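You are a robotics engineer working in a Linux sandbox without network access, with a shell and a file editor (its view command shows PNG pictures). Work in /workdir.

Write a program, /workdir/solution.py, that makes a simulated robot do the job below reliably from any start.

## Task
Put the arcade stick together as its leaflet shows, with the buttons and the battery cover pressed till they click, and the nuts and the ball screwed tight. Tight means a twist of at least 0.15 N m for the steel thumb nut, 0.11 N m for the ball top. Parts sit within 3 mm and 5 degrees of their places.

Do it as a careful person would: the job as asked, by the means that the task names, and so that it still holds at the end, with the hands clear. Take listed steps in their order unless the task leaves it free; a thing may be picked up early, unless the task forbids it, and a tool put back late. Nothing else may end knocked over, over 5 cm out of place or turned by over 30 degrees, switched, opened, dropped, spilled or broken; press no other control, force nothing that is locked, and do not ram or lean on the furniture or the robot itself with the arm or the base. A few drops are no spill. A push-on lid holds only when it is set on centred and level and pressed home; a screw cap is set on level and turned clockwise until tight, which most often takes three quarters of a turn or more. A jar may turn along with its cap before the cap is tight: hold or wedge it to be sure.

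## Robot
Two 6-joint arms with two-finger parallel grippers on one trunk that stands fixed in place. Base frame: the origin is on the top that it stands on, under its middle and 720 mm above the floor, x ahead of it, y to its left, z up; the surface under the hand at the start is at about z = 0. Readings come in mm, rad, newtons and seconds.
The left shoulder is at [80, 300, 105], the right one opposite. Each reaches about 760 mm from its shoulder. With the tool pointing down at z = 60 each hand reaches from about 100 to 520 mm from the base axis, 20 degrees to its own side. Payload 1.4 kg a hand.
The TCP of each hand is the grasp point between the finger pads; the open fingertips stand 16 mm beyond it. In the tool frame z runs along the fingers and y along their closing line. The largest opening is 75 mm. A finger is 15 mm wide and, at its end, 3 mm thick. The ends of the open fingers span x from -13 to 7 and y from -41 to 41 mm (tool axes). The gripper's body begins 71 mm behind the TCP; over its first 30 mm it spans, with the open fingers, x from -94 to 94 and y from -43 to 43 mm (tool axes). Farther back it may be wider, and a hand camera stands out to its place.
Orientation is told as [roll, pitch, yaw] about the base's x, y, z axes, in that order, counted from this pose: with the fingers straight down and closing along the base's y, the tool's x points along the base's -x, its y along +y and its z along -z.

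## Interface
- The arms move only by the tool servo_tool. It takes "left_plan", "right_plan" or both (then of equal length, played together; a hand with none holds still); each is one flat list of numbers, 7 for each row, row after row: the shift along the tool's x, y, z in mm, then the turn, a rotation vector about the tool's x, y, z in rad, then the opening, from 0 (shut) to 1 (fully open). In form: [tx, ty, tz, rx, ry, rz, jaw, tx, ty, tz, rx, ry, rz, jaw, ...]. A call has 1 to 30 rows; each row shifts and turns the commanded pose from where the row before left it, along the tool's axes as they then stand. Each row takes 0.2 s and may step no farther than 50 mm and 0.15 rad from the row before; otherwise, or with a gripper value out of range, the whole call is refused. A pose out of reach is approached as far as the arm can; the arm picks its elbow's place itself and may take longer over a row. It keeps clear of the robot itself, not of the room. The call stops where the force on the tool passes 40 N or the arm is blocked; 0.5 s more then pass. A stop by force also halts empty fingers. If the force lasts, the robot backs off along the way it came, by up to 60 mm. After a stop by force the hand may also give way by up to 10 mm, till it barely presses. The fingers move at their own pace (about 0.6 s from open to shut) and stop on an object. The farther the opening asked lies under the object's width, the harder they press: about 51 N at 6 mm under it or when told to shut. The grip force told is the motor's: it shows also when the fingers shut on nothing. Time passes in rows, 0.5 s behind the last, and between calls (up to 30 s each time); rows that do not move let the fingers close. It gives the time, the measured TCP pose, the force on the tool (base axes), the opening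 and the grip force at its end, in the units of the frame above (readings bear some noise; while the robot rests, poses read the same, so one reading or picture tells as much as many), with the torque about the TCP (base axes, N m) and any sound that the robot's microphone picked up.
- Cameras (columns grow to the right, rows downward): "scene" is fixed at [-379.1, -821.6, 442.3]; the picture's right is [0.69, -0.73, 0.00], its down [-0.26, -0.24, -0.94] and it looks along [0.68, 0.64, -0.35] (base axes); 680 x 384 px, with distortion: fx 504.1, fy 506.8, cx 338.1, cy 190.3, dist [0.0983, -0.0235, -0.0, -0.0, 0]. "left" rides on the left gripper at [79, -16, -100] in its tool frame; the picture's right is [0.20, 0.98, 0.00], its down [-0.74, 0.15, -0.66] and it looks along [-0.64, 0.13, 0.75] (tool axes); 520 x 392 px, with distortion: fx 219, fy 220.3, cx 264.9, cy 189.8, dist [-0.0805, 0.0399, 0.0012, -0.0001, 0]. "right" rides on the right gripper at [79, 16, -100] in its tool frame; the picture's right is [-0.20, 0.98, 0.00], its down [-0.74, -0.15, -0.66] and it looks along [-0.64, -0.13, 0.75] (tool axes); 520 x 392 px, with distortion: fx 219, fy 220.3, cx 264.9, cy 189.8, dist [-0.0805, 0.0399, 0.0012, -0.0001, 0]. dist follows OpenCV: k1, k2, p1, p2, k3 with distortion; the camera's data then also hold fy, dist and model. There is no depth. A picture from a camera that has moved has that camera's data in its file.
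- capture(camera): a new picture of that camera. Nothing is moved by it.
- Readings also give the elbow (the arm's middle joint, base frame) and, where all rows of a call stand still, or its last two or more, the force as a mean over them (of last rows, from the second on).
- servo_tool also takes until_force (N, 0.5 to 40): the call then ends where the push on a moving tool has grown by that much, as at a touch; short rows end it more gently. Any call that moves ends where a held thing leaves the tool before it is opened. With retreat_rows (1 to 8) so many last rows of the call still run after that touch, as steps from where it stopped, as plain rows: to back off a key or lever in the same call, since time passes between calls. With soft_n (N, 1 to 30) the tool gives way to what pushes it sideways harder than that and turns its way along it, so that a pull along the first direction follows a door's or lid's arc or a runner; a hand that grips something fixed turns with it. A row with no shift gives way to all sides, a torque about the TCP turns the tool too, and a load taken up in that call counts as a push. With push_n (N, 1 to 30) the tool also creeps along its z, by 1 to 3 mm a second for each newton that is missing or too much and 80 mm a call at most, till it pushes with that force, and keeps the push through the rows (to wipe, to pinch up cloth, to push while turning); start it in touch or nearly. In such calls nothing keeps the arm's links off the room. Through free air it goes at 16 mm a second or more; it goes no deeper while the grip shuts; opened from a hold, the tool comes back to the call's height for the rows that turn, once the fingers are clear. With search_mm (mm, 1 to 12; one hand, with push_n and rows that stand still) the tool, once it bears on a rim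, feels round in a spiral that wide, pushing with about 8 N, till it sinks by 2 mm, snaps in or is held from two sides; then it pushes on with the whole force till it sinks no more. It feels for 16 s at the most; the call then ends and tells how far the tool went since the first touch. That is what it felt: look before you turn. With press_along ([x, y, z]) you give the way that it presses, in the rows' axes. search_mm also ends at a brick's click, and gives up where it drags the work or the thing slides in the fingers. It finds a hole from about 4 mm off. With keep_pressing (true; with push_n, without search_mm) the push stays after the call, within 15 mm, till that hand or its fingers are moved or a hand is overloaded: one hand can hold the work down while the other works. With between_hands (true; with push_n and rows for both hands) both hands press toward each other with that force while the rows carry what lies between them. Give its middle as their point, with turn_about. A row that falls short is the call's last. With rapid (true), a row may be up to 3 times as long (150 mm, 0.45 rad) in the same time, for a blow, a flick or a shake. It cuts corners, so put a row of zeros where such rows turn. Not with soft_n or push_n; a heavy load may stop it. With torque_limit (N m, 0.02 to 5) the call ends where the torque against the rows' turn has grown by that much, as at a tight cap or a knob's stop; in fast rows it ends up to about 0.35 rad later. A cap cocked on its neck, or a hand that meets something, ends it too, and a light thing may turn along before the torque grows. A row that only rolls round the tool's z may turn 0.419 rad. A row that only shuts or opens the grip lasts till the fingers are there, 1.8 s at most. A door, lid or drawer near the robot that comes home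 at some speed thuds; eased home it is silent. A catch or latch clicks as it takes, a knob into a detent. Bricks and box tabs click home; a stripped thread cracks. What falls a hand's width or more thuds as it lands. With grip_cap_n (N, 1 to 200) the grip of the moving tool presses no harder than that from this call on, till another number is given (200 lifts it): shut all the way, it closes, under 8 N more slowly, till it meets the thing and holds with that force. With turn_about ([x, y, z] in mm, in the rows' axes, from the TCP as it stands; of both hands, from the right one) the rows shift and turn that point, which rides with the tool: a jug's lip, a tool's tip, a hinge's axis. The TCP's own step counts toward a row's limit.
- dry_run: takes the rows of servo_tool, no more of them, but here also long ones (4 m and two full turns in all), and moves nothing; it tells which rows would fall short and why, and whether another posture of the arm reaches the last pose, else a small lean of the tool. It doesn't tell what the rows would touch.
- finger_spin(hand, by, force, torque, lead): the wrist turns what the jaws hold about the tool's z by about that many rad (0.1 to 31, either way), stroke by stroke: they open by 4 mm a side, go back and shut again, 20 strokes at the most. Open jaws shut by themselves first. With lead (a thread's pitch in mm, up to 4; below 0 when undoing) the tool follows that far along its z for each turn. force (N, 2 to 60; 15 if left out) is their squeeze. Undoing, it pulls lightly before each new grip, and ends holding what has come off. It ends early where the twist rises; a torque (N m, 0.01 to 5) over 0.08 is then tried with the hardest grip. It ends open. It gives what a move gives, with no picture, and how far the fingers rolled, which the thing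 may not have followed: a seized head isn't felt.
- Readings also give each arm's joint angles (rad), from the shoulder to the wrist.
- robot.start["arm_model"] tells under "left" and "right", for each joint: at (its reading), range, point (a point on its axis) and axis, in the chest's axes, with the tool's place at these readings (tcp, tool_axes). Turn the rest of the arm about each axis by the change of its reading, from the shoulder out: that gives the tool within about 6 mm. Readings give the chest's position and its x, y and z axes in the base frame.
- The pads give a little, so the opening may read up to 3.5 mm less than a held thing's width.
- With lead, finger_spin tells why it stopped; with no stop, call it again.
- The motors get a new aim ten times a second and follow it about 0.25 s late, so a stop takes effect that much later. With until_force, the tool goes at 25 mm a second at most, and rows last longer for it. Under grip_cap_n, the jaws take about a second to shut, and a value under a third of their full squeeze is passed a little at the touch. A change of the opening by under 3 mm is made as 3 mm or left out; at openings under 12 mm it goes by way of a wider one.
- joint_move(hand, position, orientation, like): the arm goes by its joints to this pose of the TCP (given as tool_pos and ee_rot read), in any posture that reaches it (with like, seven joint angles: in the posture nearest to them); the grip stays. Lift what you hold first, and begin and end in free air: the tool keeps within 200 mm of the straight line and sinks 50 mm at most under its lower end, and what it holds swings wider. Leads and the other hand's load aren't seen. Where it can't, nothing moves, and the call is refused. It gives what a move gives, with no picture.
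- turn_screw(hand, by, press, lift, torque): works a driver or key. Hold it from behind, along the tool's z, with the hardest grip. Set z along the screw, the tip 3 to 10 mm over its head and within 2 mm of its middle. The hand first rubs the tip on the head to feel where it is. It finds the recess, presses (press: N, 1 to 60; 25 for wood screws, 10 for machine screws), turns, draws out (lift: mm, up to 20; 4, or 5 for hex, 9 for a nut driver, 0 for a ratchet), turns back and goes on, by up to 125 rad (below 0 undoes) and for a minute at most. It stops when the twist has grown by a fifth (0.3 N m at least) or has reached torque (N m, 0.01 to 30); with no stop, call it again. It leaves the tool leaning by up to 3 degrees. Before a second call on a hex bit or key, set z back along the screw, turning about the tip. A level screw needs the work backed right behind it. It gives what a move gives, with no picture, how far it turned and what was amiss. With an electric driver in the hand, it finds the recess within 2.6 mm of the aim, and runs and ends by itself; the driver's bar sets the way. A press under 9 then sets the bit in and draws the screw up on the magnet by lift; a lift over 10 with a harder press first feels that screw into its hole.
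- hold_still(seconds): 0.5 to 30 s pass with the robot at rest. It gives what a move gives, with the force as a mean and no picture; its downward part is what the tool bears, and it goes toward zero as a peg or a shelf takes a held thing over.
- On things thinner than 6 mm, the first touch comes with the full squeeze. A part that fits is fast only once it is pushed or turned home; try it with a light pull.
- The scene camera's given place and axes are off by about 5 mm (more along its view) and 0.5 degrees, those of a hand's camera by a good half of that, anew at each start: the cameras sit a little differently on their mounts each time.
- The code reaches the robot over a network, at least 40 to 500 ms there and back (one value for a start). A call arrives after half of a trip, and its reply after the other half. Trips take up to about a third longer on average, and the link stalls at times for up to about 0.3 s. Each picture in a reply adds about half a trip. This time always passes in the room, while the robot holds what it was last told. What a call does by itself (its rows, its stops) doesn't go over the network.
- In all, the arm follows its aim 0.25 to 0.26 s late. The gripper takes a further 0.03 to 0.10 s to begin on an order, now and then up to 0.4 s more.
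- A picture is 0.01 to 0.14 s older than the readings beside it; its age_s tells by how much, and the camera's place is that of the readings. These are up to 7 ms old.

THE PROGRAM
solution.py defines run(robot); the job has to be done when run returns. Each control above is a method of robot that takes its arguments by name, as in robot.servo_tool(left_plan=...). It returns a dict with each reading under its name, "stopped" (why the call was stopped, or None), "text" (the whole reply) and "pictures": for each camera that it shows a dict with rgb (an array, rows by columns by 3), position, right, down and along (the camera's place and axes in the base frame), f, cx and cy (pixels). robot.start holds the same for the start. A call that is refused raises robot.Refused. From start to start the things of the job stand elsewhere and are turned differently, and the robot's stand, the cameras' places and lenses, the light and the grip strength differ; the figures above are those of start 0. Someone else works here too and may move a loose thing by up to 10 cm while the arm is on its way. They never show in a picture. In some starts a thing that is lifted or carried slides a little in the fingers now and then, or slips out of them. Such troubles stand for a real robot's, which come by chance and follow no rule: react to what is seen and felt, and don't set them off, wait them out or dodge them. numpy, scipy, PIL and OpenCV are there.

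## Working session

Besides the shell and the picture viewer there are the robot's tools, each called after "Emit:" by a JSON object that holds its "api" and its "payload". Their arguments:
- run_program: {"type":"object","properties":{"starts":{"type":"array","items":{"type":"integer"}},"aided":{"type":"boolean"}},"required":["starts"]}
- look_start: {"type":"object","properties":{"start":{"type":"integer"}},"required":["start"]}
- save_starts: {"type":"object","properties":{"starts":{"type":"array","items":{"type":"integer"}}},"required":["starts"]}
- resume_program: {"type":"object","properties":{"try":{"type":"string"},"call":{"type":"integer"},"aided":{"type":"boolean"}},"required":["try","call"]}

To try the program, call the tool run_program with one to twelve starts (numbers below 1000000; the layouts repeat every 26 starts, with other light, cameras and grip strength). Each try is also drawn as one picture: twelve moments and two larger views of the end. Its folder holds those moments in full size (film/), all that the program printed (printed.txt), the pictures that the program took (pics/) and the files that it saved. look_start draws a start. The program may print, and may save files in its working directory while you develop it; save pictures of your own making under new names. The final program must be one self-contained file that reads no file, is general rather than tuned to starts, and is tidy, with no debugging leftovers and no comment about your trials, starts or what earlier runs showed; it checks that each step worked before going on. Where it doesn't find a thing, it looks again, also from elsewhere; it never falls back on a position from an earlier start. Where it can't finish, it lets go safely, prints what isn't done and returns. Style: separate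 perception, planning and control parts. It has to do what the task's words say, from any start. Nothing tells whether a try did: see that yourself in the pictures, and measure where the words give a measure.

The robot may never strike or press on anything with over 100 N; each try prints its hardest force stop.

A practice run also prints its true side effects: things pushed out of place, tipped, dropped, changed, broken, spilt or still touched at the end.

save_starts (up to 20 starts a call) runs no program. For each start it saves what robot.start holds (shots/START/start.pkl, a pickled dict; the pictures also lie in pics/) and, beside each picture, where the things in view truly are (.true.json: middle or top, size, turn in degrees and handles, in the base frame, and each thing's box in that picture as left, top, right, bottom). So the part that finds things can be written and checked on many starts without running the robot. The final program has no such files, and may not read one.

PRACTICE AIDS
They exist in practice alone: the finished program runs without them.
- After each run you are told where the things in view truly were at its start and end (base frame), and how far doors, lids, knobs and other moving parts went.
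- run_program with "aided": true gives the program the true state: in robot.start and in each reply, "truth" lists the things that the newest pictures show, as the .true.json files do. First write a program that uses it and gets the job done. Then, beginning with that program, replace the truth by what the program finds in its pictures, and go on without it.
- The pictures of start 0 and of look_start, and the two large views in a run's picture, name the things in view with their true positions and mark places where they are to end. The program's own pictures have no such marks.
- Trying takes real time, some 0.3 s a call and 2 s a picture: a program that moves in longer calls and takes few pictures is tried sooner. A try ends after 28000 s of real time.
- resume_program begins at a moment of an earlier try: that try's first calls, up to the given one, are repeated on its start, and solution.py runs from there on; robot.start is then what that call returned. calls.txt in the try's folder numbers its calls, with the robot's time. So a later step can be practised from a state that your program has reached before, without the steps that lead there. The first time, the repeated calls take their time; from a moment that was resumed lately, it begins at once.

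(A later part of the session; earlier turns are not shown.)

View /workdir/tmp/a.png

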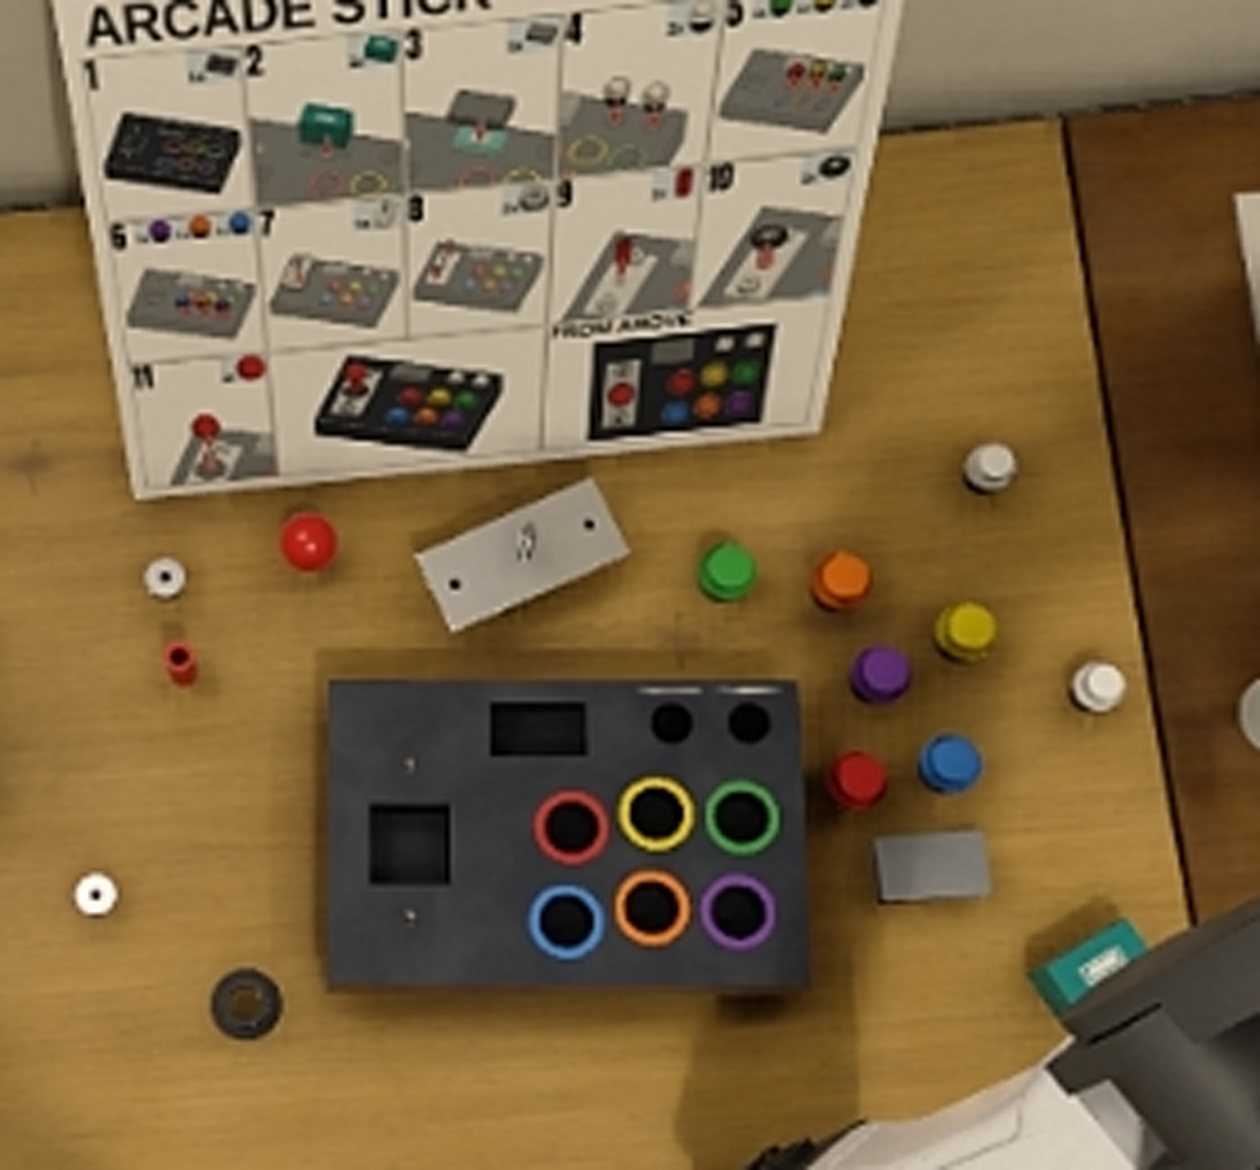

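```bash
cd /workdir; mkdir -p dev; cat > dev/kin0.py <<'EOF'
import pickle,numpy as np
from scipy.spatial.transform import Rotation as Rot
np.set_printoptions(precision=4,suppress=True,linewidth=150)
for s in (0,3,6,20):
  d=pickle.load(open(f'/workdir/shots/{s}/start.pkl','rb'))
  for side in ('right','left'):
    m=d['arm_model'][side]
    P=np.array(m['point']);A=np.array(m['axis']);q=np.array(m['at']);tcp=np.array(m['tcp']);T=np.array(m['tool_axes']).T
    q0=np.array([0,0,0,np.pi/2,np.pi/2,np.pi/2,0])
    for j in range(7):
        if j==2: continue
        R=Rot.from_rotvec(A[j]/np.linalg.norm(A[j])*(q0[j]-q[j])).as_matrix()
        P[j+1:]=(P[j+1:]-P[j])@R.T+P[j];A[j+1:]=A[j+1:]@R.T;tcp=R@(tcp-P[j])+P[j];T=R@T
    print(s,side,P.round(1).tolist(),tcp.round(2));print(A.round(3).tolist(),T.round(4).tolist())
EOF
python3 dev/kin0.py
```

```text
0 right [[60.0, -300.0, -40.9], [80.0, -300.0, 0.0], [80.0, -300.0, 0.0], [80.0, -299.9, 264.0], [325.0, -300.0, 324.1], [364.5, -300.1, 250.0], [325.0, -300.0, 214.8]] [ 280.97 -300.07   83.71]
[[0.0, 0.0, 1.0], [0.0, 1.0, 0.0], [0.0, 0.0, 0.0], [0.0, 1.0, -0.0], [0.0, 1.0, -0.0], [-1.0, 0.0, -0.0], [0.0, -0.0, -1.0]] [[-1.0, 0.0001, 0.0001], [0.0001, 1.0, -0.0001], [-0.0001, -0.0001, -1.0]]
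0 left [[60.0, 300.0, -40.9], [80.0, 300.0, 0.0], [80.0, 300.0, 0.0], [80.0, 300.0, 264.0], [325.0, 300.0, 324.0], [364.5, 300.0, 250.0], [325.0, 300.0, 214.7]] [280.99 300.02  83.77]
[[0.0, 0.0, -1.0], [-0.0, 1.0, 0.0], [0.0, 0.0, 0.0], [-0.0, 1.0, 0.0], [-0.0, 1.0, 0.0], [1.0, 0.0, 0.0], [-0.0, 0.0, 1.0]] [[-1.0, -0.0, 0.0001], [-0.0001, 1.0, -0.0001], [-0.0001, -0.0001, -1.0]]
3 right [[60.0, -300.0, -40.9], [80.0, -299.9, -0.0], [80.0, -299.9, -0.0], [80.0, -299.9, 264.0], [325.0, -300.0, 324.0], [364.6, -300.0, 250.1], [325.0, -300.0, 214.7]] [ 281.09 -299.94   83.8 ]
[[0.0, 0.0, 1.0], [-0.0, 1.0, 0.0], [0.0, 0.0, 0.0], [-0.0, 1.0, 0.0], [-0.0, 1.0, 0.0], [-1.0, -0.0, -0.0], [0.0, 0.0, -1.0]] [[-1.0, -0.0001, 0.0001], [-0.0001, 1.0, 0.0], [-0.0001, 0.0, -1.0]]
3 left [[60.0, 300.0, -40.9], [80.0, 300.0, 0.0], [80.0, 300.0, 0.0], [80.0, 300.0, 264.0], [325.0, 300.0, 324.1], [364.5, 300.1, 250.0], [325.0, 300.0, 214.7]] [281.   300.02  83.72]
[[0.0, 0.0, -1.0], [-0.0, 1.0, 0.0], [0.0, 0.0, 0.0], [-0.0, 1.0, -0.0], [-0.0, 1.0, 0.0], [1.0, 0.0, 0.0], [-0.0, 0.0, 1.0]] [[-1.0, -0.0001, 0.0001], [-0.0001, 1.0, -0.0001], [-0.0, -0.0, -1.0]]
6 right [[60.0, -300.0, -40.9], [80.0, -300.0, 0.0], [80.0, -300.0, 0.0], [79.9, -300.0, 264.0], [325.0, -299.9, 324.0], [364.5, -300.0, 250.0], [325.0, -300.0, 214.7]] [ 281.01 -299.95   83.75]
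[[0.0, 0.0, 1.0], [0.0, 1.0, 0.0], [0.0, 0.0, 0.0], [0.0, 1.0, 0.0], [0.0, 1.0, 0.0], [-1.0, 0.0, -0.0], [0.0, 0.0, -1.0]] [[-1.0, -0.0001, 0.0], [-0.0001, 1.0, 0.0], [-0.0, 0.0001, -1.0]]
6 left [[60.0, 300.0, -40.9], [80.0, 300.0, 0.0], [80.0, 300.0, 0.0], [80.0, 300.0, 264.0], [325.0, 300.0, 324.1], [364.4, 300.0, 250.1], [325.0, 300.0, 214.8]] [280.97 299.96  83.74]
[[0.0, 0.0, -1.0], [-0.0, 1.0, 0.0], [0.0, 0.0, 0.0], [-0.0, 1.0, -0.0], [-0.0, 1.0, -0.0], [1.0, 0.0, 0.0], [-0.0, 0.0, 1.0]] [[-1.0001, -0.0, 0.0001], [-0.0, 1.0, -0.0], [-0.0001, 0.0, -1.0]]
20 right [[60.0, -300.0, -40.9], [80.0, -300.0, 0.0], [80.0, -300.0, 0.0], [80.1, -299.9, 264.0], [325.0, -300.0, 324.0], [364.5, -300.0, 250.1], [325.0, -300.0, 214.8]] [ 280.95 -300.05   83.72]
[[0.0, 0.0, 1.0], [0.0, 1.0, 0.0], [0.0, 0.0, 0.0], [0.0, 1.0, -0.0], [0.0, 1.0, -0.0], [-1.0, 0.0, 0.0], [-0.0, -0.0, -1.0]] [[-1.0, 0.0, -0.0001], [0.0, 1.0, -0.0], [0.0001, -0.0, -1.0]]
20 left [[60.0, 300.0, -40.9], [80.0, 300.0, 0.0], [80.0, 300.0, 0.0], [80.1, 300.0, 264.0], [325.0, 299.9, 324.0], [364.5, 299.9, 250.0], [325.0, 300.0, 214.7]] [281.02 299.99  83.73]
[[0.0, 0.0, -1.0], [0.0, 1.0, 0.0], [0.0, 0.0, 0.0], [0.0, 1.0, -0.0], [0.0, 1.0, -0.0], [1.0, -0.0, 0.0], [-0.0, -0.0, 1.0]] [[-1.0, -0.0, 0.0], [-0.0, 1.0, 0.0], [0.0001, -0.0, -1.0]]
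```

```bash
cd /workdir; cat > dev/kin.py <<'EOF'
import numpy as np
from scipy.spatial.transform import Rotation as Rot
R0=np.diag([-1.,1,-1])
def rx(a): c,s=np.cos(a),np.sin(a); return np.array([[1,0,0],[0,c,-s],[0,s,c]])
def ry(a): c,s=np.cos(a),np.sin(a); return np.array([[c,0,s],[0,1,0],[-s,0,c]])
def rz(a): c,s=np.cos(a),np.sin(a); return np.array([[c,-s,0],[s,c,0],[0,0,1]])
def rpy2R(r): return rz(r[2])@ry(r[1])@rx(r[0])@R0
def R2rpy(R): return Rot.from_matrix(R@R0).as_euler('xyz')
LO=np.array([-2.58309,-1.53589,0.03491,-1.53589,0.03491,-2.05949]);HI=np.array([3.01942,2.05949,3.05433,1.53589,3.10669,2.05949])
BASE=np.array([60.,-300,105]);L1=264.;L2=np.hypot(245,60);A2=np.arctan2(60,245)
def fk(q):
    R=rz(q[0]);p=BASE+R@[20,0,0]
    R=R@ry(q[1]);p=p+R@[0,0,264]
    R=R@ry(q[2]-np.pi/2);p=p+R@[245,0,60]
    R=R@ry(q[3]-np.pi/2);p=p+R@[0,0,-74]
    R=R@rx(np.pi/2-q[4])@rz(-q[5]);p=p+R@[-44,0,-166.25]
    return p,R@R0
def ik(p,R):
    W=p-R@[44,0,166.25]-BASE
    q0=np.arctan2(W[1],W[0])
    M=rz(-q0)@R@R0
    phi,a,b=Rot.from_matrix(M).as_euler('YXZ')
    r=np.hypot(W[0],W[1])-20+74*np.sin(phi);h=W[2]+74*np.cos(phi)
    d=np.hypot(r,h);c=(d*d-L1*L1-L2*L2)/(2*L1*L2)
    if abs(c)>1: return None
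    e=np.arccos(c)
    q1=np.arctan2(r,h)-np.arctan2(L2*np.sin(e),L1+L2*np.cos(e))
    q2=e+A2
    return np.array([q0,q1,q2,phi+np.pi-q1-q2,np.pi/2-a,-b])
def margin(q): return -9 if q is None else min((q-LO).min(),(HI-q).min())
if __name__=='__main__':
    np.set_printoptions(precision=3,suppress=True,linewidth=200)
    q=np.array([-1.08455, 0.38135, 1.39801, 1.35333, 1.57638, -1.07984])
    p,R=fk(q);print(p,R2rpy(R),ik(p,R))
    for yawrel in (0,90):
      for tilt in (0,10,20,30):
        out=[]
        for r in range(100,620,40):
            zs=[z for z in range(0,400,5) if margin(ik(np.array([60+r,-300,z]),ry(-np.radians(tilt))@rpy2R([0,0,np.radians(yawrel)])))>0.0]
            out.append(f"{r}:{max(zs) if zs else None}")
        print(yawrel,tilt,' '.join(out))
EOF
python3 dev/kin.py
cat > solution.py <<'EOF'
import sys,os,time,pickle
import numpy as np
print(os.getcwd(), __file__ if '__file__' in globals() else None)
sys.path.insert(0,'/workdir/dev')
from kin import *
LOG=[]
def pose(r): return np.array(r['right_tool_pos']),rpy2R(r['right_ee_rot'])
def rows(p0,R0_,p1,R1,jaw,v=40,w=0.13,extra=0):
    rv=Rot.from_matrix(R0_.T@R1).as_rotvec()
    n=int(max(1,np.ceil(np.linalg.norm(p1-p0)/v),np.ceil(np.linalg.norm(rv)/w)))
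    out=[];R=R0_
    for i in range(n):
        out+=list(R.T@(p1-p0)/n)+list(rv/n)+[jaw]
        R=R@Rot.from_rotvec(rv/n).as_matrix()
    out+=[0,0,0,0,0,0,jaw]*extra
    return [float(x) for x in out]
def run(robot):
    np.set_printoptions(precision=3,suppress=True,linewidth=200)
    r=robot.start
    def go(p,rpy,jaw=1.0,extra=0):
        nonlocal r
        p0,R=pose(r);p=np.array(p,float);R1=rpy2R(np.radians(rpy))
        t=time.time()
        r=robot.servo_tool(right_plan=rows(p0,R,p,R1,jaw,extra=extra))
        p1,R2=pose(r)
        print('go',p,rpy,'margin %.2f'%margin(ik(p,R1)),'err',p1-p,np.degrees(Rot.from_matrix(R2@R1.T).as_rotvec()),r['right_contact_force'],r['stopped'],r['clock'],list(r['pictures']),'%.1f'%(time.time()-t))
        LOG.append(r)
    go([230,-550,200],[0,-15,-20])
    print(r['text']);print(r.keys())
    go([300,-400,200],[0,-15,0])
    go([300,-200,200],[0,-15,0])
    go([300,-200,200],[0,-15,0])
    go([300,-200,200],[0,-15,0],extra=2)
    go([380,-200,220],[0,-30,0])
    go([400,-300,240],[0,-45,0])
    go([350,-200,150],[0,0,0])
    go([300,-200,130],[0,0,0])
    go([300,-200,130],[0,0,0],jaw=0.4)
    go([300,-200,130],[0,0,0],jaw=0.0,extra=3)
    go([300,-200,130],[0,0,60])
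    go([300,-200,130],[0,0,-60])
    go([300,-50,150],[0,0,30])
    go([300,-420,150],[0,0,0])
    t=time.time();c=robot.capture(camera='right');print(c['text'],c.keys(),time.time()-t)
    pickle.dump(LOG,open('log.pkl','wb'))
EOF
```

```text
[ 189.256 -629.556  117.8  ] [-0.01   0.001 -0.005] [-1.085  0.381  1.398  1.353  1.576 -1.08 ]
0 0 100:145 140:165 180:175 220:180 260:175 300:165 340:150 380:125 420:90 460:30 500:None 540:None 580:None
0 10 100:165 140:190 180:205 220:215 260:215 300:210 340:200 380:185 420:155 460:115 500:45 540:None 580:None
0 20 100:190 140:220 180:240 220:255 260:260 300:255 340:250 380:235 420:215 460:185 500:135 540:55 580:None
0 30 100:225 140:260 180:280 220:295 260:305 300:305 340:300 380:290 420:270 460:245 500:200 540:145 580:65
90 0 100:125 140:150 180:165 220:175 260:180 300:175 340:165 380:150 420:125 460:90 500:35 540:None 580:None
90 10 100:140 140:175 180:200 220:215 260:220 300:225 340:220 380:210 420:190 460:165 500:125 540:55 580:None
90 20 100:155 140:205 180:235 220:255 260:265 300:270 340:270 380:265 420:250 460:230 500:195 540:145 580:65
90 30 100:135 140:230 180:275 220:300 260:315 300:325 340:325 380:320 420:310 460:290 500:260 540:220 580:160
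```

Emit:
{"api": "run_program", "payload": {"starts": [7], "aided": true}}

```text
start 7: the program ran to its end; ended at 28 s after 16 calls; force stops 0; side effects: none; picture: runs/004_start7/film.png
truly, at the start (base frame, mm): arcade stick case middle [296.0, -213.0, 32.0], turned -95.0 degrees; joystick unit middle [467.0, -208.0, 38.0], turned 20.0 degrees; shaft sleeve middle [421.0, 0.0, 17.0], turned -91.0 degrees; dust washer middle [217.0, -23.0, 6.0], turned -94.0 degrees; battery pack middle [197.0, -503.0, 17.0], turned -63.0 degrees; battery cover middle [264.0, -426.0, 7.0], turned -91.0 degrees; white arcade button middle [499.0, -491.0, 14.0], turned -79.0 degrees; white arcade button middle [360.0, -533.0, 14.0], turned -99.0 degrees; red arcade button middle [317.0, -388.0, 14.0], turned -90.0 degrees; yellow arcade button middle [400.0, -463.0, 14.0], turned -87.0 degrees; green arcade button middle [449.0, -329.0, 14.0], turned -68.0 degrees; blue arcade button middle [322.0, -443.0, 14.0], turned -73.0 degrees; orange arcade button middle [437.0, -395.0, 14.0], turned -81.0 degrees; purple arcade button middle [379.0, -411.0, 14.0], turned -81.0 degrees; steel thumb nut middle [288.0, 60.0, 5.0], turned -89.0 degrees; steel thumb nut middle [478.0, 6.0, 5.0], turned -65.0 degrees
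truly, at the end (base frame, mm): arcade stick case middle [296.0, -213.0, 32.0], turned -95.0 degrees; joystick unit middle [467.0, -208.0, 38.0], turned 20.0 degrees; shaft sleeve middle [421.0, 0.0, 17.0], turned -91.0 degrees; dust washer middle [217.0, -23.0, 6.0], turned -94.0 degrees; battery pack middle [197.0, -503.0, 17.0], turned -63.0 degrees; battery cover middle [264.0, -426.0, 7.0], turned -91.0 degrees; white arcade button middle [499.0, -491.0, 14.0], turned -79.0 degrees; white arcade button middle [360.0, -533.0, 14.0], turned -99.0 degrees; red arcade button middle [317.0, -388.0, 14.0], turned -90.0 degrees; yellow arcade button middle [400.0, -463.0, 14.0], turned -87.0 degrees; green arcade button middle [449.0, -329.0, 14.0], turned -68.0 degrees; blue arcade button middle [322.0, -443.0, 14.0], turned -73.0 degrees; orange arcade button middle [437.0, -395.0, 14.0], turned -81.0 degrees; purple arcade button middle [379.0, -411.0, 14.0], turned -81.0 degrees; steel thumb nut middle [288.0, 60.0, 5.0], turned -89.0 degrees; steel thumb nut middle [478.0, 6.0, 5.0], turned -65.0 degrees
int angles: [-0.979, 0.112, 0.0, 1.4, 1.419, 1.426, -0.618]
right_elbow: [88.1, -341.1, 367.0]
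right joints allow a turn about the tool's z of: [2.793, -1.396]
chest position: [0.0, -0.0, 105.0]
chest axes: [[1.0, 0.0, 0.0], [0.0, 1.0, 0.0], [0.0, 0.0, 1.0]]
dict_keys(['stopped', 'text', 'clock', 'left_tool_pos', 'left_ee_rot', 'left_contact_force', 'left_wrist_torque', 'left_width', 'left_grasp_force', 'left_joint angles', 'left_elbow', 'right_tool_pos', 'right_ee_rot', 'right_contact_force', 'right_wrist_torque', 'right_width', 'right_grasp_force', 'right_joint angles', 'right_elbow', "right joints allow a turn about the tool's z of", 'chest position', 'chest axes', 'truth', 'pictures'])
go [ 300. -400.  200.] [0, -15, 0] margin 0.14 err [0.6 5.6 2.2] [0.941 0.102 0.079] [1.0, -0.6, 0.8] None 3.1 [] 1.1
go [ 300. -200.  200.] [0, -15, 0] margin 0.14 err [-1.1 -1.  -2.2] [-0.276 -0.298  0.04 ] [-1.4, -1.6, -2.6] None 4.8 [] 0.9
go [ 300. -200.  200.] [0, -15, 0] margin 0.14 err [1.7 0.1 0.6] [ 0.    -0.584  0.   ] [-0.2, 0.2, -0.5] None 5.6 [] 0.3
go [ 300. -200.  200.] [0, -15, 0] margin 0.14 err [0.6 0.4 0.3] [-0.277 -0.011 -0.189] [-0.7, -0.3, -0.8] None 6.9 [] 0.9
go [ 380. -200.  220.] [0, -30, 0] margin 0.37 err [-5.4  1.7 -1.5] [0.15  1.123 0.084] [-2.1, -0.7, -1.7] None 8.2 [] 0.7
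go [ 400. -300.  240.] [0, -45, 0] margin 0.67 err [ 3.7 -3.8  0.1] [-0.648  0.023 -0.648] [2.3, 0.7, 2.2] None 9.5 [] 0.6
go [ 350. -200.  150.] [0, 0, 0] margin 0.07 err [ 2.  -1.5  3.3] [ 0.007 -1.432  0.573] [-4.5, -0.6, -2.1] None 11.6 [] 0.8
go [ 300. -200.  130.] [0, 0, 0] margin 0.19 err [ 1.   0.7 -0.8] [-0.288  1.088  0.117] [3.1, 0.4, 1.4] None 12.7 [] 1.0
go [ 300. -200.  130.] [0, 0, 0] margin 0.19 err [-1.2  0.7 -0.1] [0.    0.172 0.   ] [1.4, -0.1, 0.8] None 14.1 [] 0.8
go [ 300. -200.  130.] [0, 0, 0] margin 0.19 err [-1.1  0.4 -0.3] [-0.057  0.229 -0.172] [1.0, 0.1, 0.3] None 15.6 [] 0.6
go [ 300. -200.  130.] [0, 0, 60] margin 0.20 err [ 1.1  1.5 -0.7] [ 0.     0.    -0.699] [1.5, 0.9, 0.2] None 18.0 [] 1.1
go [ 300. -200.  130.] [0, 0, -60] margin 0.20 err [ 0.2  1.2 -0.2] [ 0.273 -0.238  1.1  ] [1.6, 0.6, 1.2] None 22.1 [] 1.8
go [300. -50. 150.] [0, 0, 30] margin 0.00 err [2.7 1.5 2.6] [ 1.725 -1.658 -1.109] [-1.6, -2.7, -1.8] None 25.1 [] 1.2
go [ 300. -420.  150.] [0, 0, 0] margin 0.11 err [ 1.8 -0.9  6.9] [-1.09   0.398  0.29 ] [-2.4, 0.8, -1.3] None 27.8 [] 2.7
taken dict_keys(['stopped', 'text', 'taken', 'truth', 'pictures']) 0.7994039058685303
```

```bash
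cd /workdir; cat runs/004_start7/printed.txt | head -30; ls runs/004_start7 runs/004_start7/*; cat runs/004_start7/calls.txt | cut -c1-200| head; sed -i "s/^        LOG.append(r)/        c=robot.capture(camera='right');LOG.append((r,c))/" solution.py
```

```text
/workdir/runs/004_start7 solution.py
go [ 230. -550.  200.] [0, -15, -20] margin 0.11 err [-0.2 -4.7 -2.7] [-0.232  0.498  0.188] [0.2, -1.2, -0.6] None 1.4 [] 1.2
clock: 1.4
left_tool_pos: [391.4, 294.3, 115.0]
left_ee_rot: [-0.014, 0.035, 0.0]
left_contact_force: [-0.1, 0.2, 0.0]
left_wrist_torque: [-0.03, 0.01, -0.04]
left_width: 74.9
left_grasp_force: 0.1
left_joint angles: [0.01, 0.436, 0.0, 1.339, 1.401, 1.557, 0.01]
left_elbow: [192.1, 299.1, 344.1]
right_tool_pos: [229.8, -554.7, 197.3]
right_ee_rot: [-0.007, -0.255, -0.344]
right_contact_force: [0.2, -1.2, -0.6]
right_wrist_torque: [-0.06, -0.01, 0.03]
right_width: 74.9
right_grasp_force: 0.1
right_joint angles: [-0.979, 0.112, 0.0, 1.4, 1.419, 1.426, -0.618]
right_elbow: [88.1, -341.1, 367.0]
right joints allow a turn about the tool's z of: [2.793, -1.396]
chest position: [0.0, -0.0, 105.0]
chest axes: [[1.0, 0.0, 0.0], [0.0, 1.0, 0.0], [0.0, 0.0, 1.0]]
dict_keys(['stopped', 'text', 'clock', 'left_tool_pos', 'left_ee_rot', 'left_contact_force', 'left_wrist_torque', 'left_width', 'left_grasp_force', 'left_joint angles', 'left_elbow', 'right_tool_pos', 'right_ee_rot', 'right_contact_force', 'right_wrist_torque', 'right_width', 'right_grasp_force', 'right_joint angles', 'right_elbow', "right joints allow a turn about the tool's z of", 'chest position', 'chest axes', 'truth', 'pictures'])
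go [ 300. -400.  200.] [0, -15, 0] margin 0.14 err [0.6 5.6 2.2] [0.941 0.102 0.079] [1.0, -0.6, 0.8] None 3.1 [] 1.1
go [ 300. -200.  200.] [0, -15, 0] margin 0.14 err [-1.1 -1.  -2.2] [-0.276 -0.298  0.04 ] [-1.4, -1.6, -2.6] None 4.8 [] 0.9
go [ 300. -200.  200.] [0, -15, 0] margin 0.14 err [1.7 0.1 0.6] [ 0.    -0.584  0.   ] [-0.2, 0.2, -0.5] None 5.6 [] 0.3
go [ 300. -200.  200.] [0, -15, 0] margin 0.14 err [0.6 0.4 0.3] [-0.277 -0.011 -0.189] [-0.7, -0.3, -0.8] None 6.9 [] 0.9
go [ 380. -200.  220.] [0, -30, 0] margin 0.37 err [-5.4  1.7 -1.5] [0.15  1.123 0.084] [-2.1, -0.7, -1.7] None 8.2 [] 0.7
go [ 400. -300.  240.] [0, -45, 0] margin 0.67 err [ 3.7 -3.8  0.1] [-0.648  0.023 -0.648] [2.3, 0.7, 2.2] None 9.5 [] 0.6
go [ 350. -200.  150.] [0, 0, 0] margin 0.07 err [ 2.  -1.5  3.3] [ 0.007 -1.432  0.573] [-4.5, -0.6, -2.1] None 11.6 [] 0.8
runs/004_start7/calls.txt
runs/004_start7/film.png
runs/004_start7/log.pkl
runs/004_start7/printed.txt
runs/004_start7/solution.py

runs/004_start7:
calls.txt
film
film.png
log.pkl
pics
printed.txt
solution.py

runs/004_start7/film:
00_0s.png
01_0s.png
02_6s.png
03_6s.png
04_12s.png
05_12s.png
06_18s.png
07_18s.png
08_25s.png
09_25s.png
10_28s.png
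11_28s.png

runs/004_start7/pics:
000_left.json
000_left.png
000_right.json
000_right.png
000_scene.json
000_scene.png
020_right.json
020_right.png
1 1.4 s servo_tool
2 3.1 s servo_tool
3 4.8 s servo_tool
4 5.6 s servo_tool
5 6.9 s servo_tool
6 8.2 s servo_tool
7 9.5 s servo_tool
8 11.6 s servo_tool
9 12.7 s servo_tool
10 14.1 s servo_tool
```

Emit:
{"api": "run_program", "payload": {"starts": [7], "aided": true}}

```text
start 7: the program ran to its end; ended at 31 s after 31 calls; force stops 0; side effects: none; picture: runs/005_start7/film.png
truly, at the start (base frame, mm): arcade stick case middle [296.0, -213.0, 32.0], turned -95.0 degrees; joystick unit middle [467.0, -208.0, 38.0], turned 20.0 degrees; shaft sleeve middle [421.0, 0.0, 17.0], turned -91.0 degrees; dust washer middle [217.0, -23.0, 6.0], turned -94.0 degrees; battery pack middle [197.0, -503.0, 17.0], turned -63.0 degrees; battery cover middle [264.0, -426.0, 7.0], turned -91.0 degrees; white arcade button middle [499.0, -491.0, 14.0], turned -79.0 degrees; white arcade button middle [360.0, -533.0, 14.0], turned -99.0 degrees; red arcade button middle [317.0, -388.0, 14.0], turned -90.0 degrees; yellow arcade button middle [400.0, -463.0, 14.0], turned -87.0 degrees; green arcade button middle [449.0, -329.0, 14.0], turned -68.0 degrees; blue arcade button middle [322.0, -443.0, 14.0], turned -73.0 degrees; orange arcade button middle [437.0, -395.0, 14.0], turned -81.0 degrees; purple arcade button middle [379.0, -411.0, 14.0], turned -81.0 degrees; steel thumb nut middle [288.0, 60.0, 5.0], turned -89.0 degrees; steel thumb nut middle [478.0, 6.0, 5.0], turned -65.0 degrees
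truly, at the end (base frame, mm): arcade stick case middle [296.0, -213.0, 32.0], turned -95.0 degrees; joystick unit middle [467.0, -208.0, 38.0], turned 20.0 degrees; shaft sleeve middle [421.0, 0.0, 17.0], turned -91.0 degrees; dust washer middle [217.0, -23.0, 6.0], turned -94.0 degrees; battery pack middle [197.0, -503.0, 17.0], turned -63.0 degrees; battery cover middle [264.0, -426.0, 7.0], turned -91.0 degrees; white arcade button middle [499.0, -491.0, 14.0], turned -79.0 degrees; white arcade button middle [360.0, -533.0, 14.0], turned -99.0 degrees; red arcade button middle [317.0, -388.0, 14.0], turned -90.0 degrees; yellow arcade button middle [400.0, -463.0, 14.0], turned -87.0 degrees; green arcade button middle [449.0, -329.0, 14.0], turned -68.0 degrees; blue arcade button middle [322.0, -443.0, 14.0], turned -73.0 degrees; orange arcade button middle [437.0, -395.0, 14.0], turned -81.0 degrees; purple arcade button middle [379.0, -411.0, 14.0], turned -81.0 degrees; steel thumb nut middle [288.0, 60.0, 5.0], turned -89.0 degrees; steel thumb nut middle [478.0, 6.0, 5.0], turned -65.0 degrees
gles: [-0.981, 0.108, 0.0, 1.405, 1.415, 1.426, -0.618]
right_elbow: [87.1, -340.1, 368.0]
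right joints allow a turn about the tool's z of: [2.793, -1.396]
chest position: [0.0, -0.0, 105.0]
chest axes: [[1.0, 0.0, 0.0], [0.0, 1.0, 0.0], [0.0, 0.0, 1.0]]
dict_keys(['stopped', 'text', 'clock', 'left_tool_pos', 'left_ee_rot', 'left_contact_force', 'left_wrist_torque', 'left_width', 'left_grasp_force', 'left_joint angles', 'left_elbow', 'right_tool_pos', 'right_ee_rot', 'right_contact_force', 'right_wrist_torque', 'right_width', 'right_grasp_force', 'right_joint angles', 'right_elbow', "right joints allow a turn about the tool's z of", 'chest position', 'chest axes', 'truth', 'pictures'])
go [ 300. -400.  200.] [0, -15, 0] margin 0.14 err [1.2 5.1 2.5] [ 1.162 -0.01   0.426] [0.9, -1.3, 0.5] None 3.3 [] 0.8
go [ 300. -200.  200.] [0, -15, 0] margin 0.14 err [-0.8 -0.3 -3.1] [-0.609 -0.012 -0.049] [-1.9, -2.1, -1.1] None 5.2 [] 0.7
go [ 300. -200.  200.] [0, -15, 0] margin 0.14 err [1.8 0.1 0.5] [-0.222 -0.642 -0.175] [-1.2, -0.1, -2.5] None 6.2 [] 0.7
go [ 300. -200.  200.] [0, -15, 0] margin 0.14 err [ 0.8 -0.4  0.6] [-0.277 -0.183 -0.189] [-1.5, 0.1, -1.0] None 7.8 [] 1.2
go [ 380. -200.  220.] [0, -30, 0] margin 0.37 err [-4.8  0.7 -2.2] [0.601 1.064 0.052] [-0.2, -0.3, 0.4] None 9.2 [] 1.1
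go [ 400. -300.  240.] [0, -45, 0] margin 0.67 err [ 3.8 -0.8  0.7] [-0.488  0.423 -0.37 ] [2.9, 0.6, 1.4] None 10.7 [] 0.7
go [ 350. -200.  150.] [0, 0, 0] margin 0.07 err [ 2.3 -2.9  2.7] [-0.398 -1.891  0.165] [-4.2, -0.7, -0.7] None 12.8 [] 0.7
go [ 300. -200.  130.] [0, 0, 0] margin 0.19 err [ 0.3 -0.1 -0.6] [-0.289  1.489  0.233] [2.5, 1.6, 1.3] None 14.0 [] 0.5
go [ 300. -200.  130.] [0, 0, 0] margin 0.19 err [-0.4  1.9 -0.6] [ 0.172  0.115 -0.   ] [1.3, 0.8, 0.3] None 15.7 [] 0.5
go [ 300. -200.  130.] [0, 0, 0] margin 0.19 err [-0.3  1.1 -0.2] [ 0.229 -0.115 -0.114] [1.7, 0.9, 1.1] None 17.5 [] 1.1
go [ 300. -200.  130.] [0, 0, 60] margin 0.20 err [-0.7  0.1 -0.2] [ 0.198 -0.116 -0.699] [2.3, 0.9, 1.8] None 20.2 [] 1.0
go [ 300. -200.  130.] [0, 0, -60] margin 0.20 err [-0.6  0.9 -0.2] [0.148 0.087 1.1  ] [0.5, 0.5, 1.1] None 24.5 [] 1.7
go [300. -50. 150.] [0, 0, 30] margin 0.00 err [5.2 3.4 2.7] [ 1.865 -1.908 -1.165] [-3.5, -2.2, -2.3] None 27.8 [] 1.2
go [ 300. -420.  150.] [0, 0, 0] margin 0.11 err [ 1.8 -2.5 10.6] [-1.606  0.278  0.634] [0.4, 0.9, -0.4] None 30.7 [] 2.0
taken dict_keys(['stopped', 'text', 'taken', 'truth', 'pictures']) 0.6506204605102539
```

```bash
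cd /workdir; cat > dev/mont.py <<'EOF'
import sys,cv2,numpy as np,glob,os
def mont(ims,cols,out,labels=None):
    h=max(i.shape[0] for i in ims);w=max(i.shape[1] for i in ims)
    rows=(len(ims)+cols-1)//cols
    M=np.zeros((rows*h,cols*w,3),np.uint8)
    for k,i in enumerate(ims):
        i=i.copy()
        if labels: cv2.putText(i,str(labels[k]),(3,i.shape[0]-6),0,0.5,(0,255,255),1)
        M[k//cols*h:k//cols*h+i.shape[0],k%cols*w:k%cols*w+i.shape[1]]=i
    cv2.imwrite(out,M)
if __name__=='__main__':
    cols=int(sys.argv[1]);sc=float(sys.argv[2]);fs=sys.argv[3:]
    mont([cv2.resize(cv2.imread(f),None,fx=sc,fy=sc,interpolation=cv2.INTER_CUBIC if sc>1 else cv2.INTER_AREA) for f in fs],cols,'/workdir/tmp/m.png',[os.path.basename(f)[:-4] for f in fs])
EOF
ls runs/005_start7/pics; python3 dev/mont.py 3 1 $(ls runs/005_start7/pics/*right.png | tail -n +2 | head -15)
```

```text
000_left.json
000_left.png
000_right.json
000_right.png
000_scene.json
000_scene.png
002_right.json
002_right.png
004_right.json
004_right.png
007_right.json
007_right.png
009_right.json
009_right.png
011_right.json
011_right.png
013_right.json
013_right.png
016_right.json
016_right.png
018_right.json
018_right.png
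020_right.json
020_right.png
022_right.json
022_right.png
025_right.json
025_right.png
027_right.json
027_right.png
030_right.json
030_right.png
032_right.json
032_right.png
035_right.json
035_right.png
036_right.json
036_right.png
```

View /workdir/tmp/m.png

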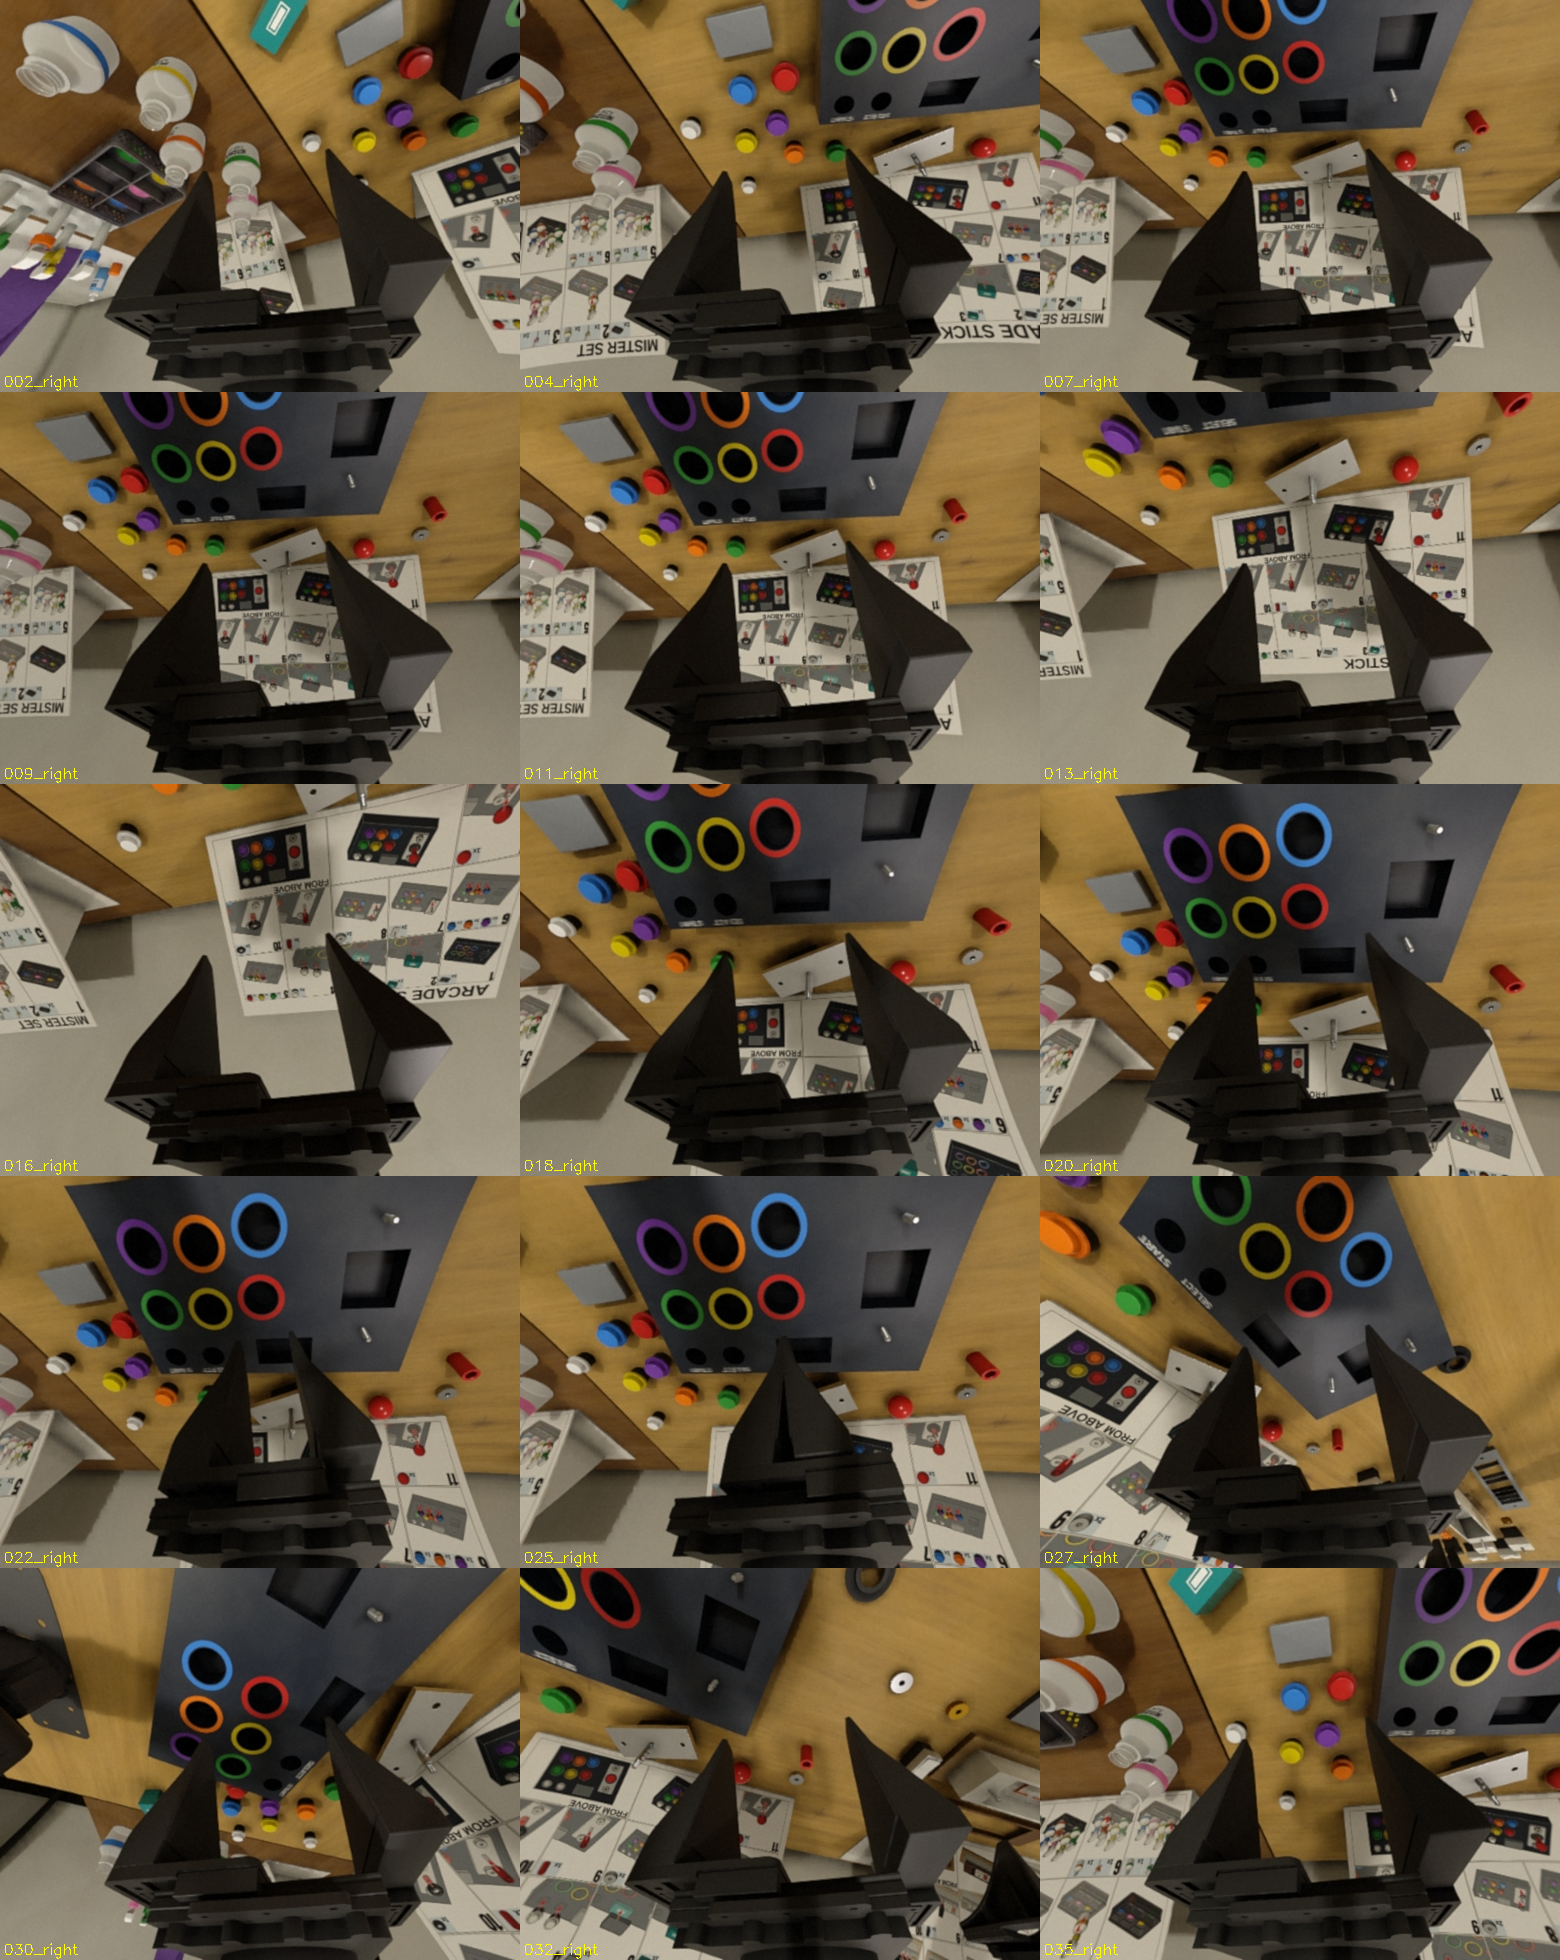

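View /workdir/runs/005_start7/film.png

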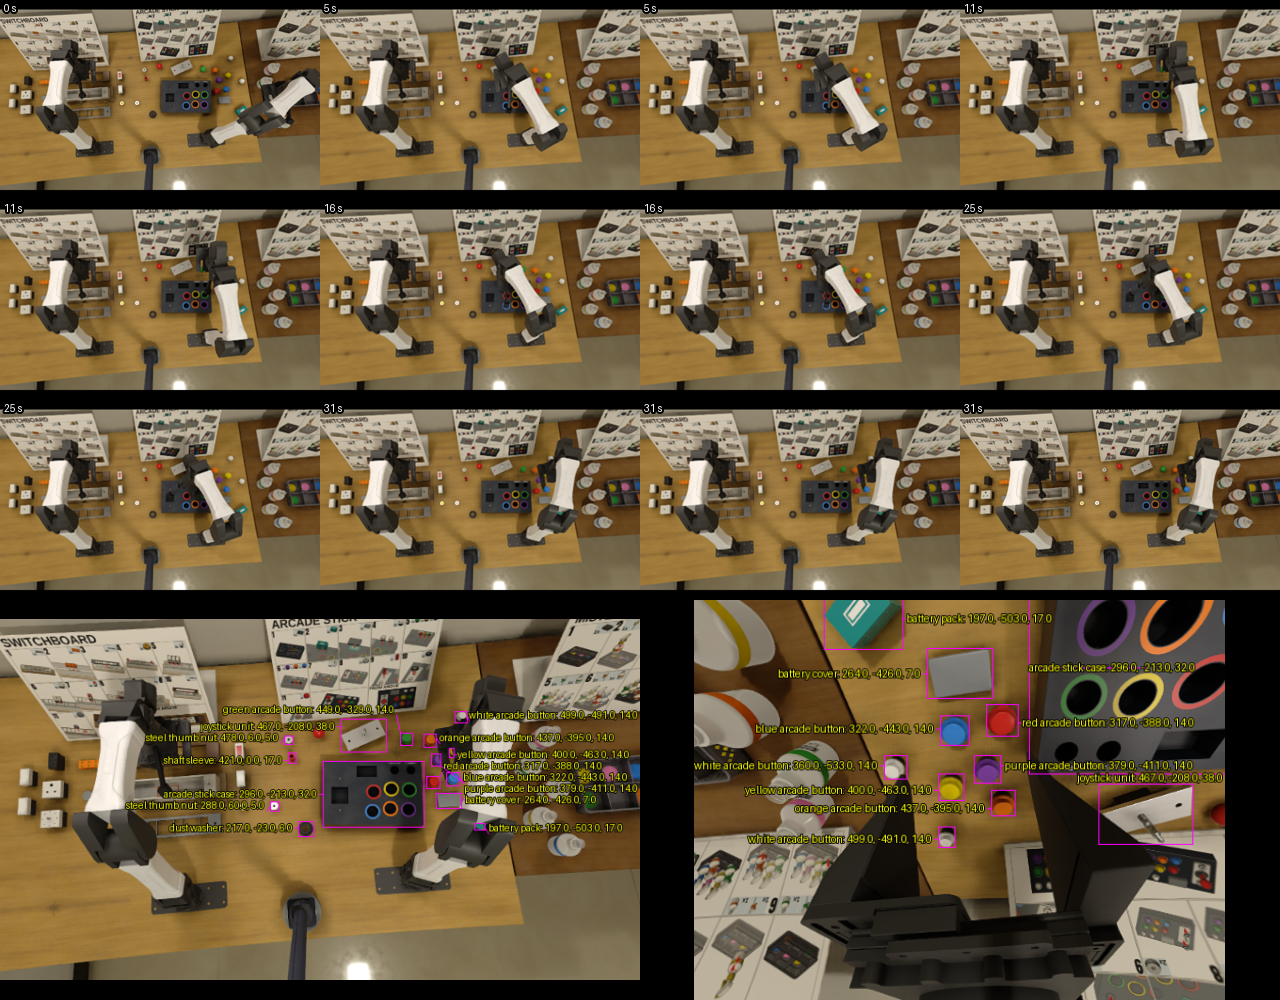

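```bash
cd /workdir; cat > dev/cam0.py <<'EOF'
import numpy as np,cv2,json,pickle
class Cam:
    def __init__(s,p):
        s.K=np.array([[p['f'],0,p['cx']],[0,p.get('fy',p['f']),p['cy']],[0,0,1.]])
        s.d=np.array(p.get('dist',[0,0,0,0,0]),float)
        R=np.array([p['right'],p['down'],p['along']],float).T
        u,_,vt=np.linalg.svd(R);s.R=u@vt;s.t=np.array(p['position'],float)
        s.rgb=p.get('rgb')
    def proj(s,X):
        X=np.asarray(X,float);c=(X.reshape(-1,3)-s.t)@s.R
        x=c[:,0]/c[:,2];y=c[:,1]/c[:,2];r2=x*x+y*y;k1,k2,p1,p2,k3=s.d
        f=1+r2*(k1+r2*(k2+r2*k3))
        u=x*f+2*p1*x*y+p2*(r2+2*x*x);v=y*f+p1*(r2+2*y*y)+2*p2*x*y
        return np.stack([u*s.K[0,0]+s.K[0,2],v*s.K[1,1]+s.K[1,2]],1).reshape(X.shape[:-1]+(2,))
    def rays(s,uv):
        n=cv2.undistortPointsIter(np.asarray(uv,float).reshape(-1,1,2),s.K,s.d,None,None,(cv2.TERM_CRITERIA_COUNT,30,0)).reshape(-1,2)
        return np.c_[n,np.ones(len(n))]@s.R.T
    def plane(s,uv,z):
        r=s.rays(uv);return s.t+r*((z-s.t[2])/r[:,2])[:,None]
    def ortho(s,x0,x1,y0,y1,z,res):
        xs=np.arange(x1,x0,-res);ys=np.arange(y1,y0,-res)
        X=np.stack(np.broadcast_arrays(xs[:,None],ys[None,:],z),-1)
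        uv=s.proj(X).astype(np.float32)
        return cv2.remap(s.rgb,uv[...,0],uv[...,1],cv2.INTER_CUBIC)
EOF
python3 -c "
import sys;sys.path.insert(0,'dev')
from cam0 import *
from mont import mont
ims=[]
for s in (1,4,7,10):
    d=pickle.load(open(f'shots/{s}/start.pkl','rb'));c=Cam(d['pictures']['scene'])
    o=c.ortho(0,750,-700,400,0,1.5)[:,:,::-1].copy()
    for x in range(0,751,100): cv2.line(o,(0,int((750-x)/1.5)),(o.shape[1],int((750-x)/1.5)),(255,255,0),1);cv2.putText(o,str(x),(0,int((750-x)/1.5)),0,.4,(255,0,0))
    for y in range(-700,401,100): cv2.line(o,(int((400-y)/1.5),0),(int((400-y)/1.5),o.shape[0]),(255,255,0),1);cv2.putText(o,str(y),(int((400-y)/1.5),10),0,.4,(255,0,0))
    ims.append(o)
mont(ims,2,'tmp/m.png')
"
```

```text
(no output)
```

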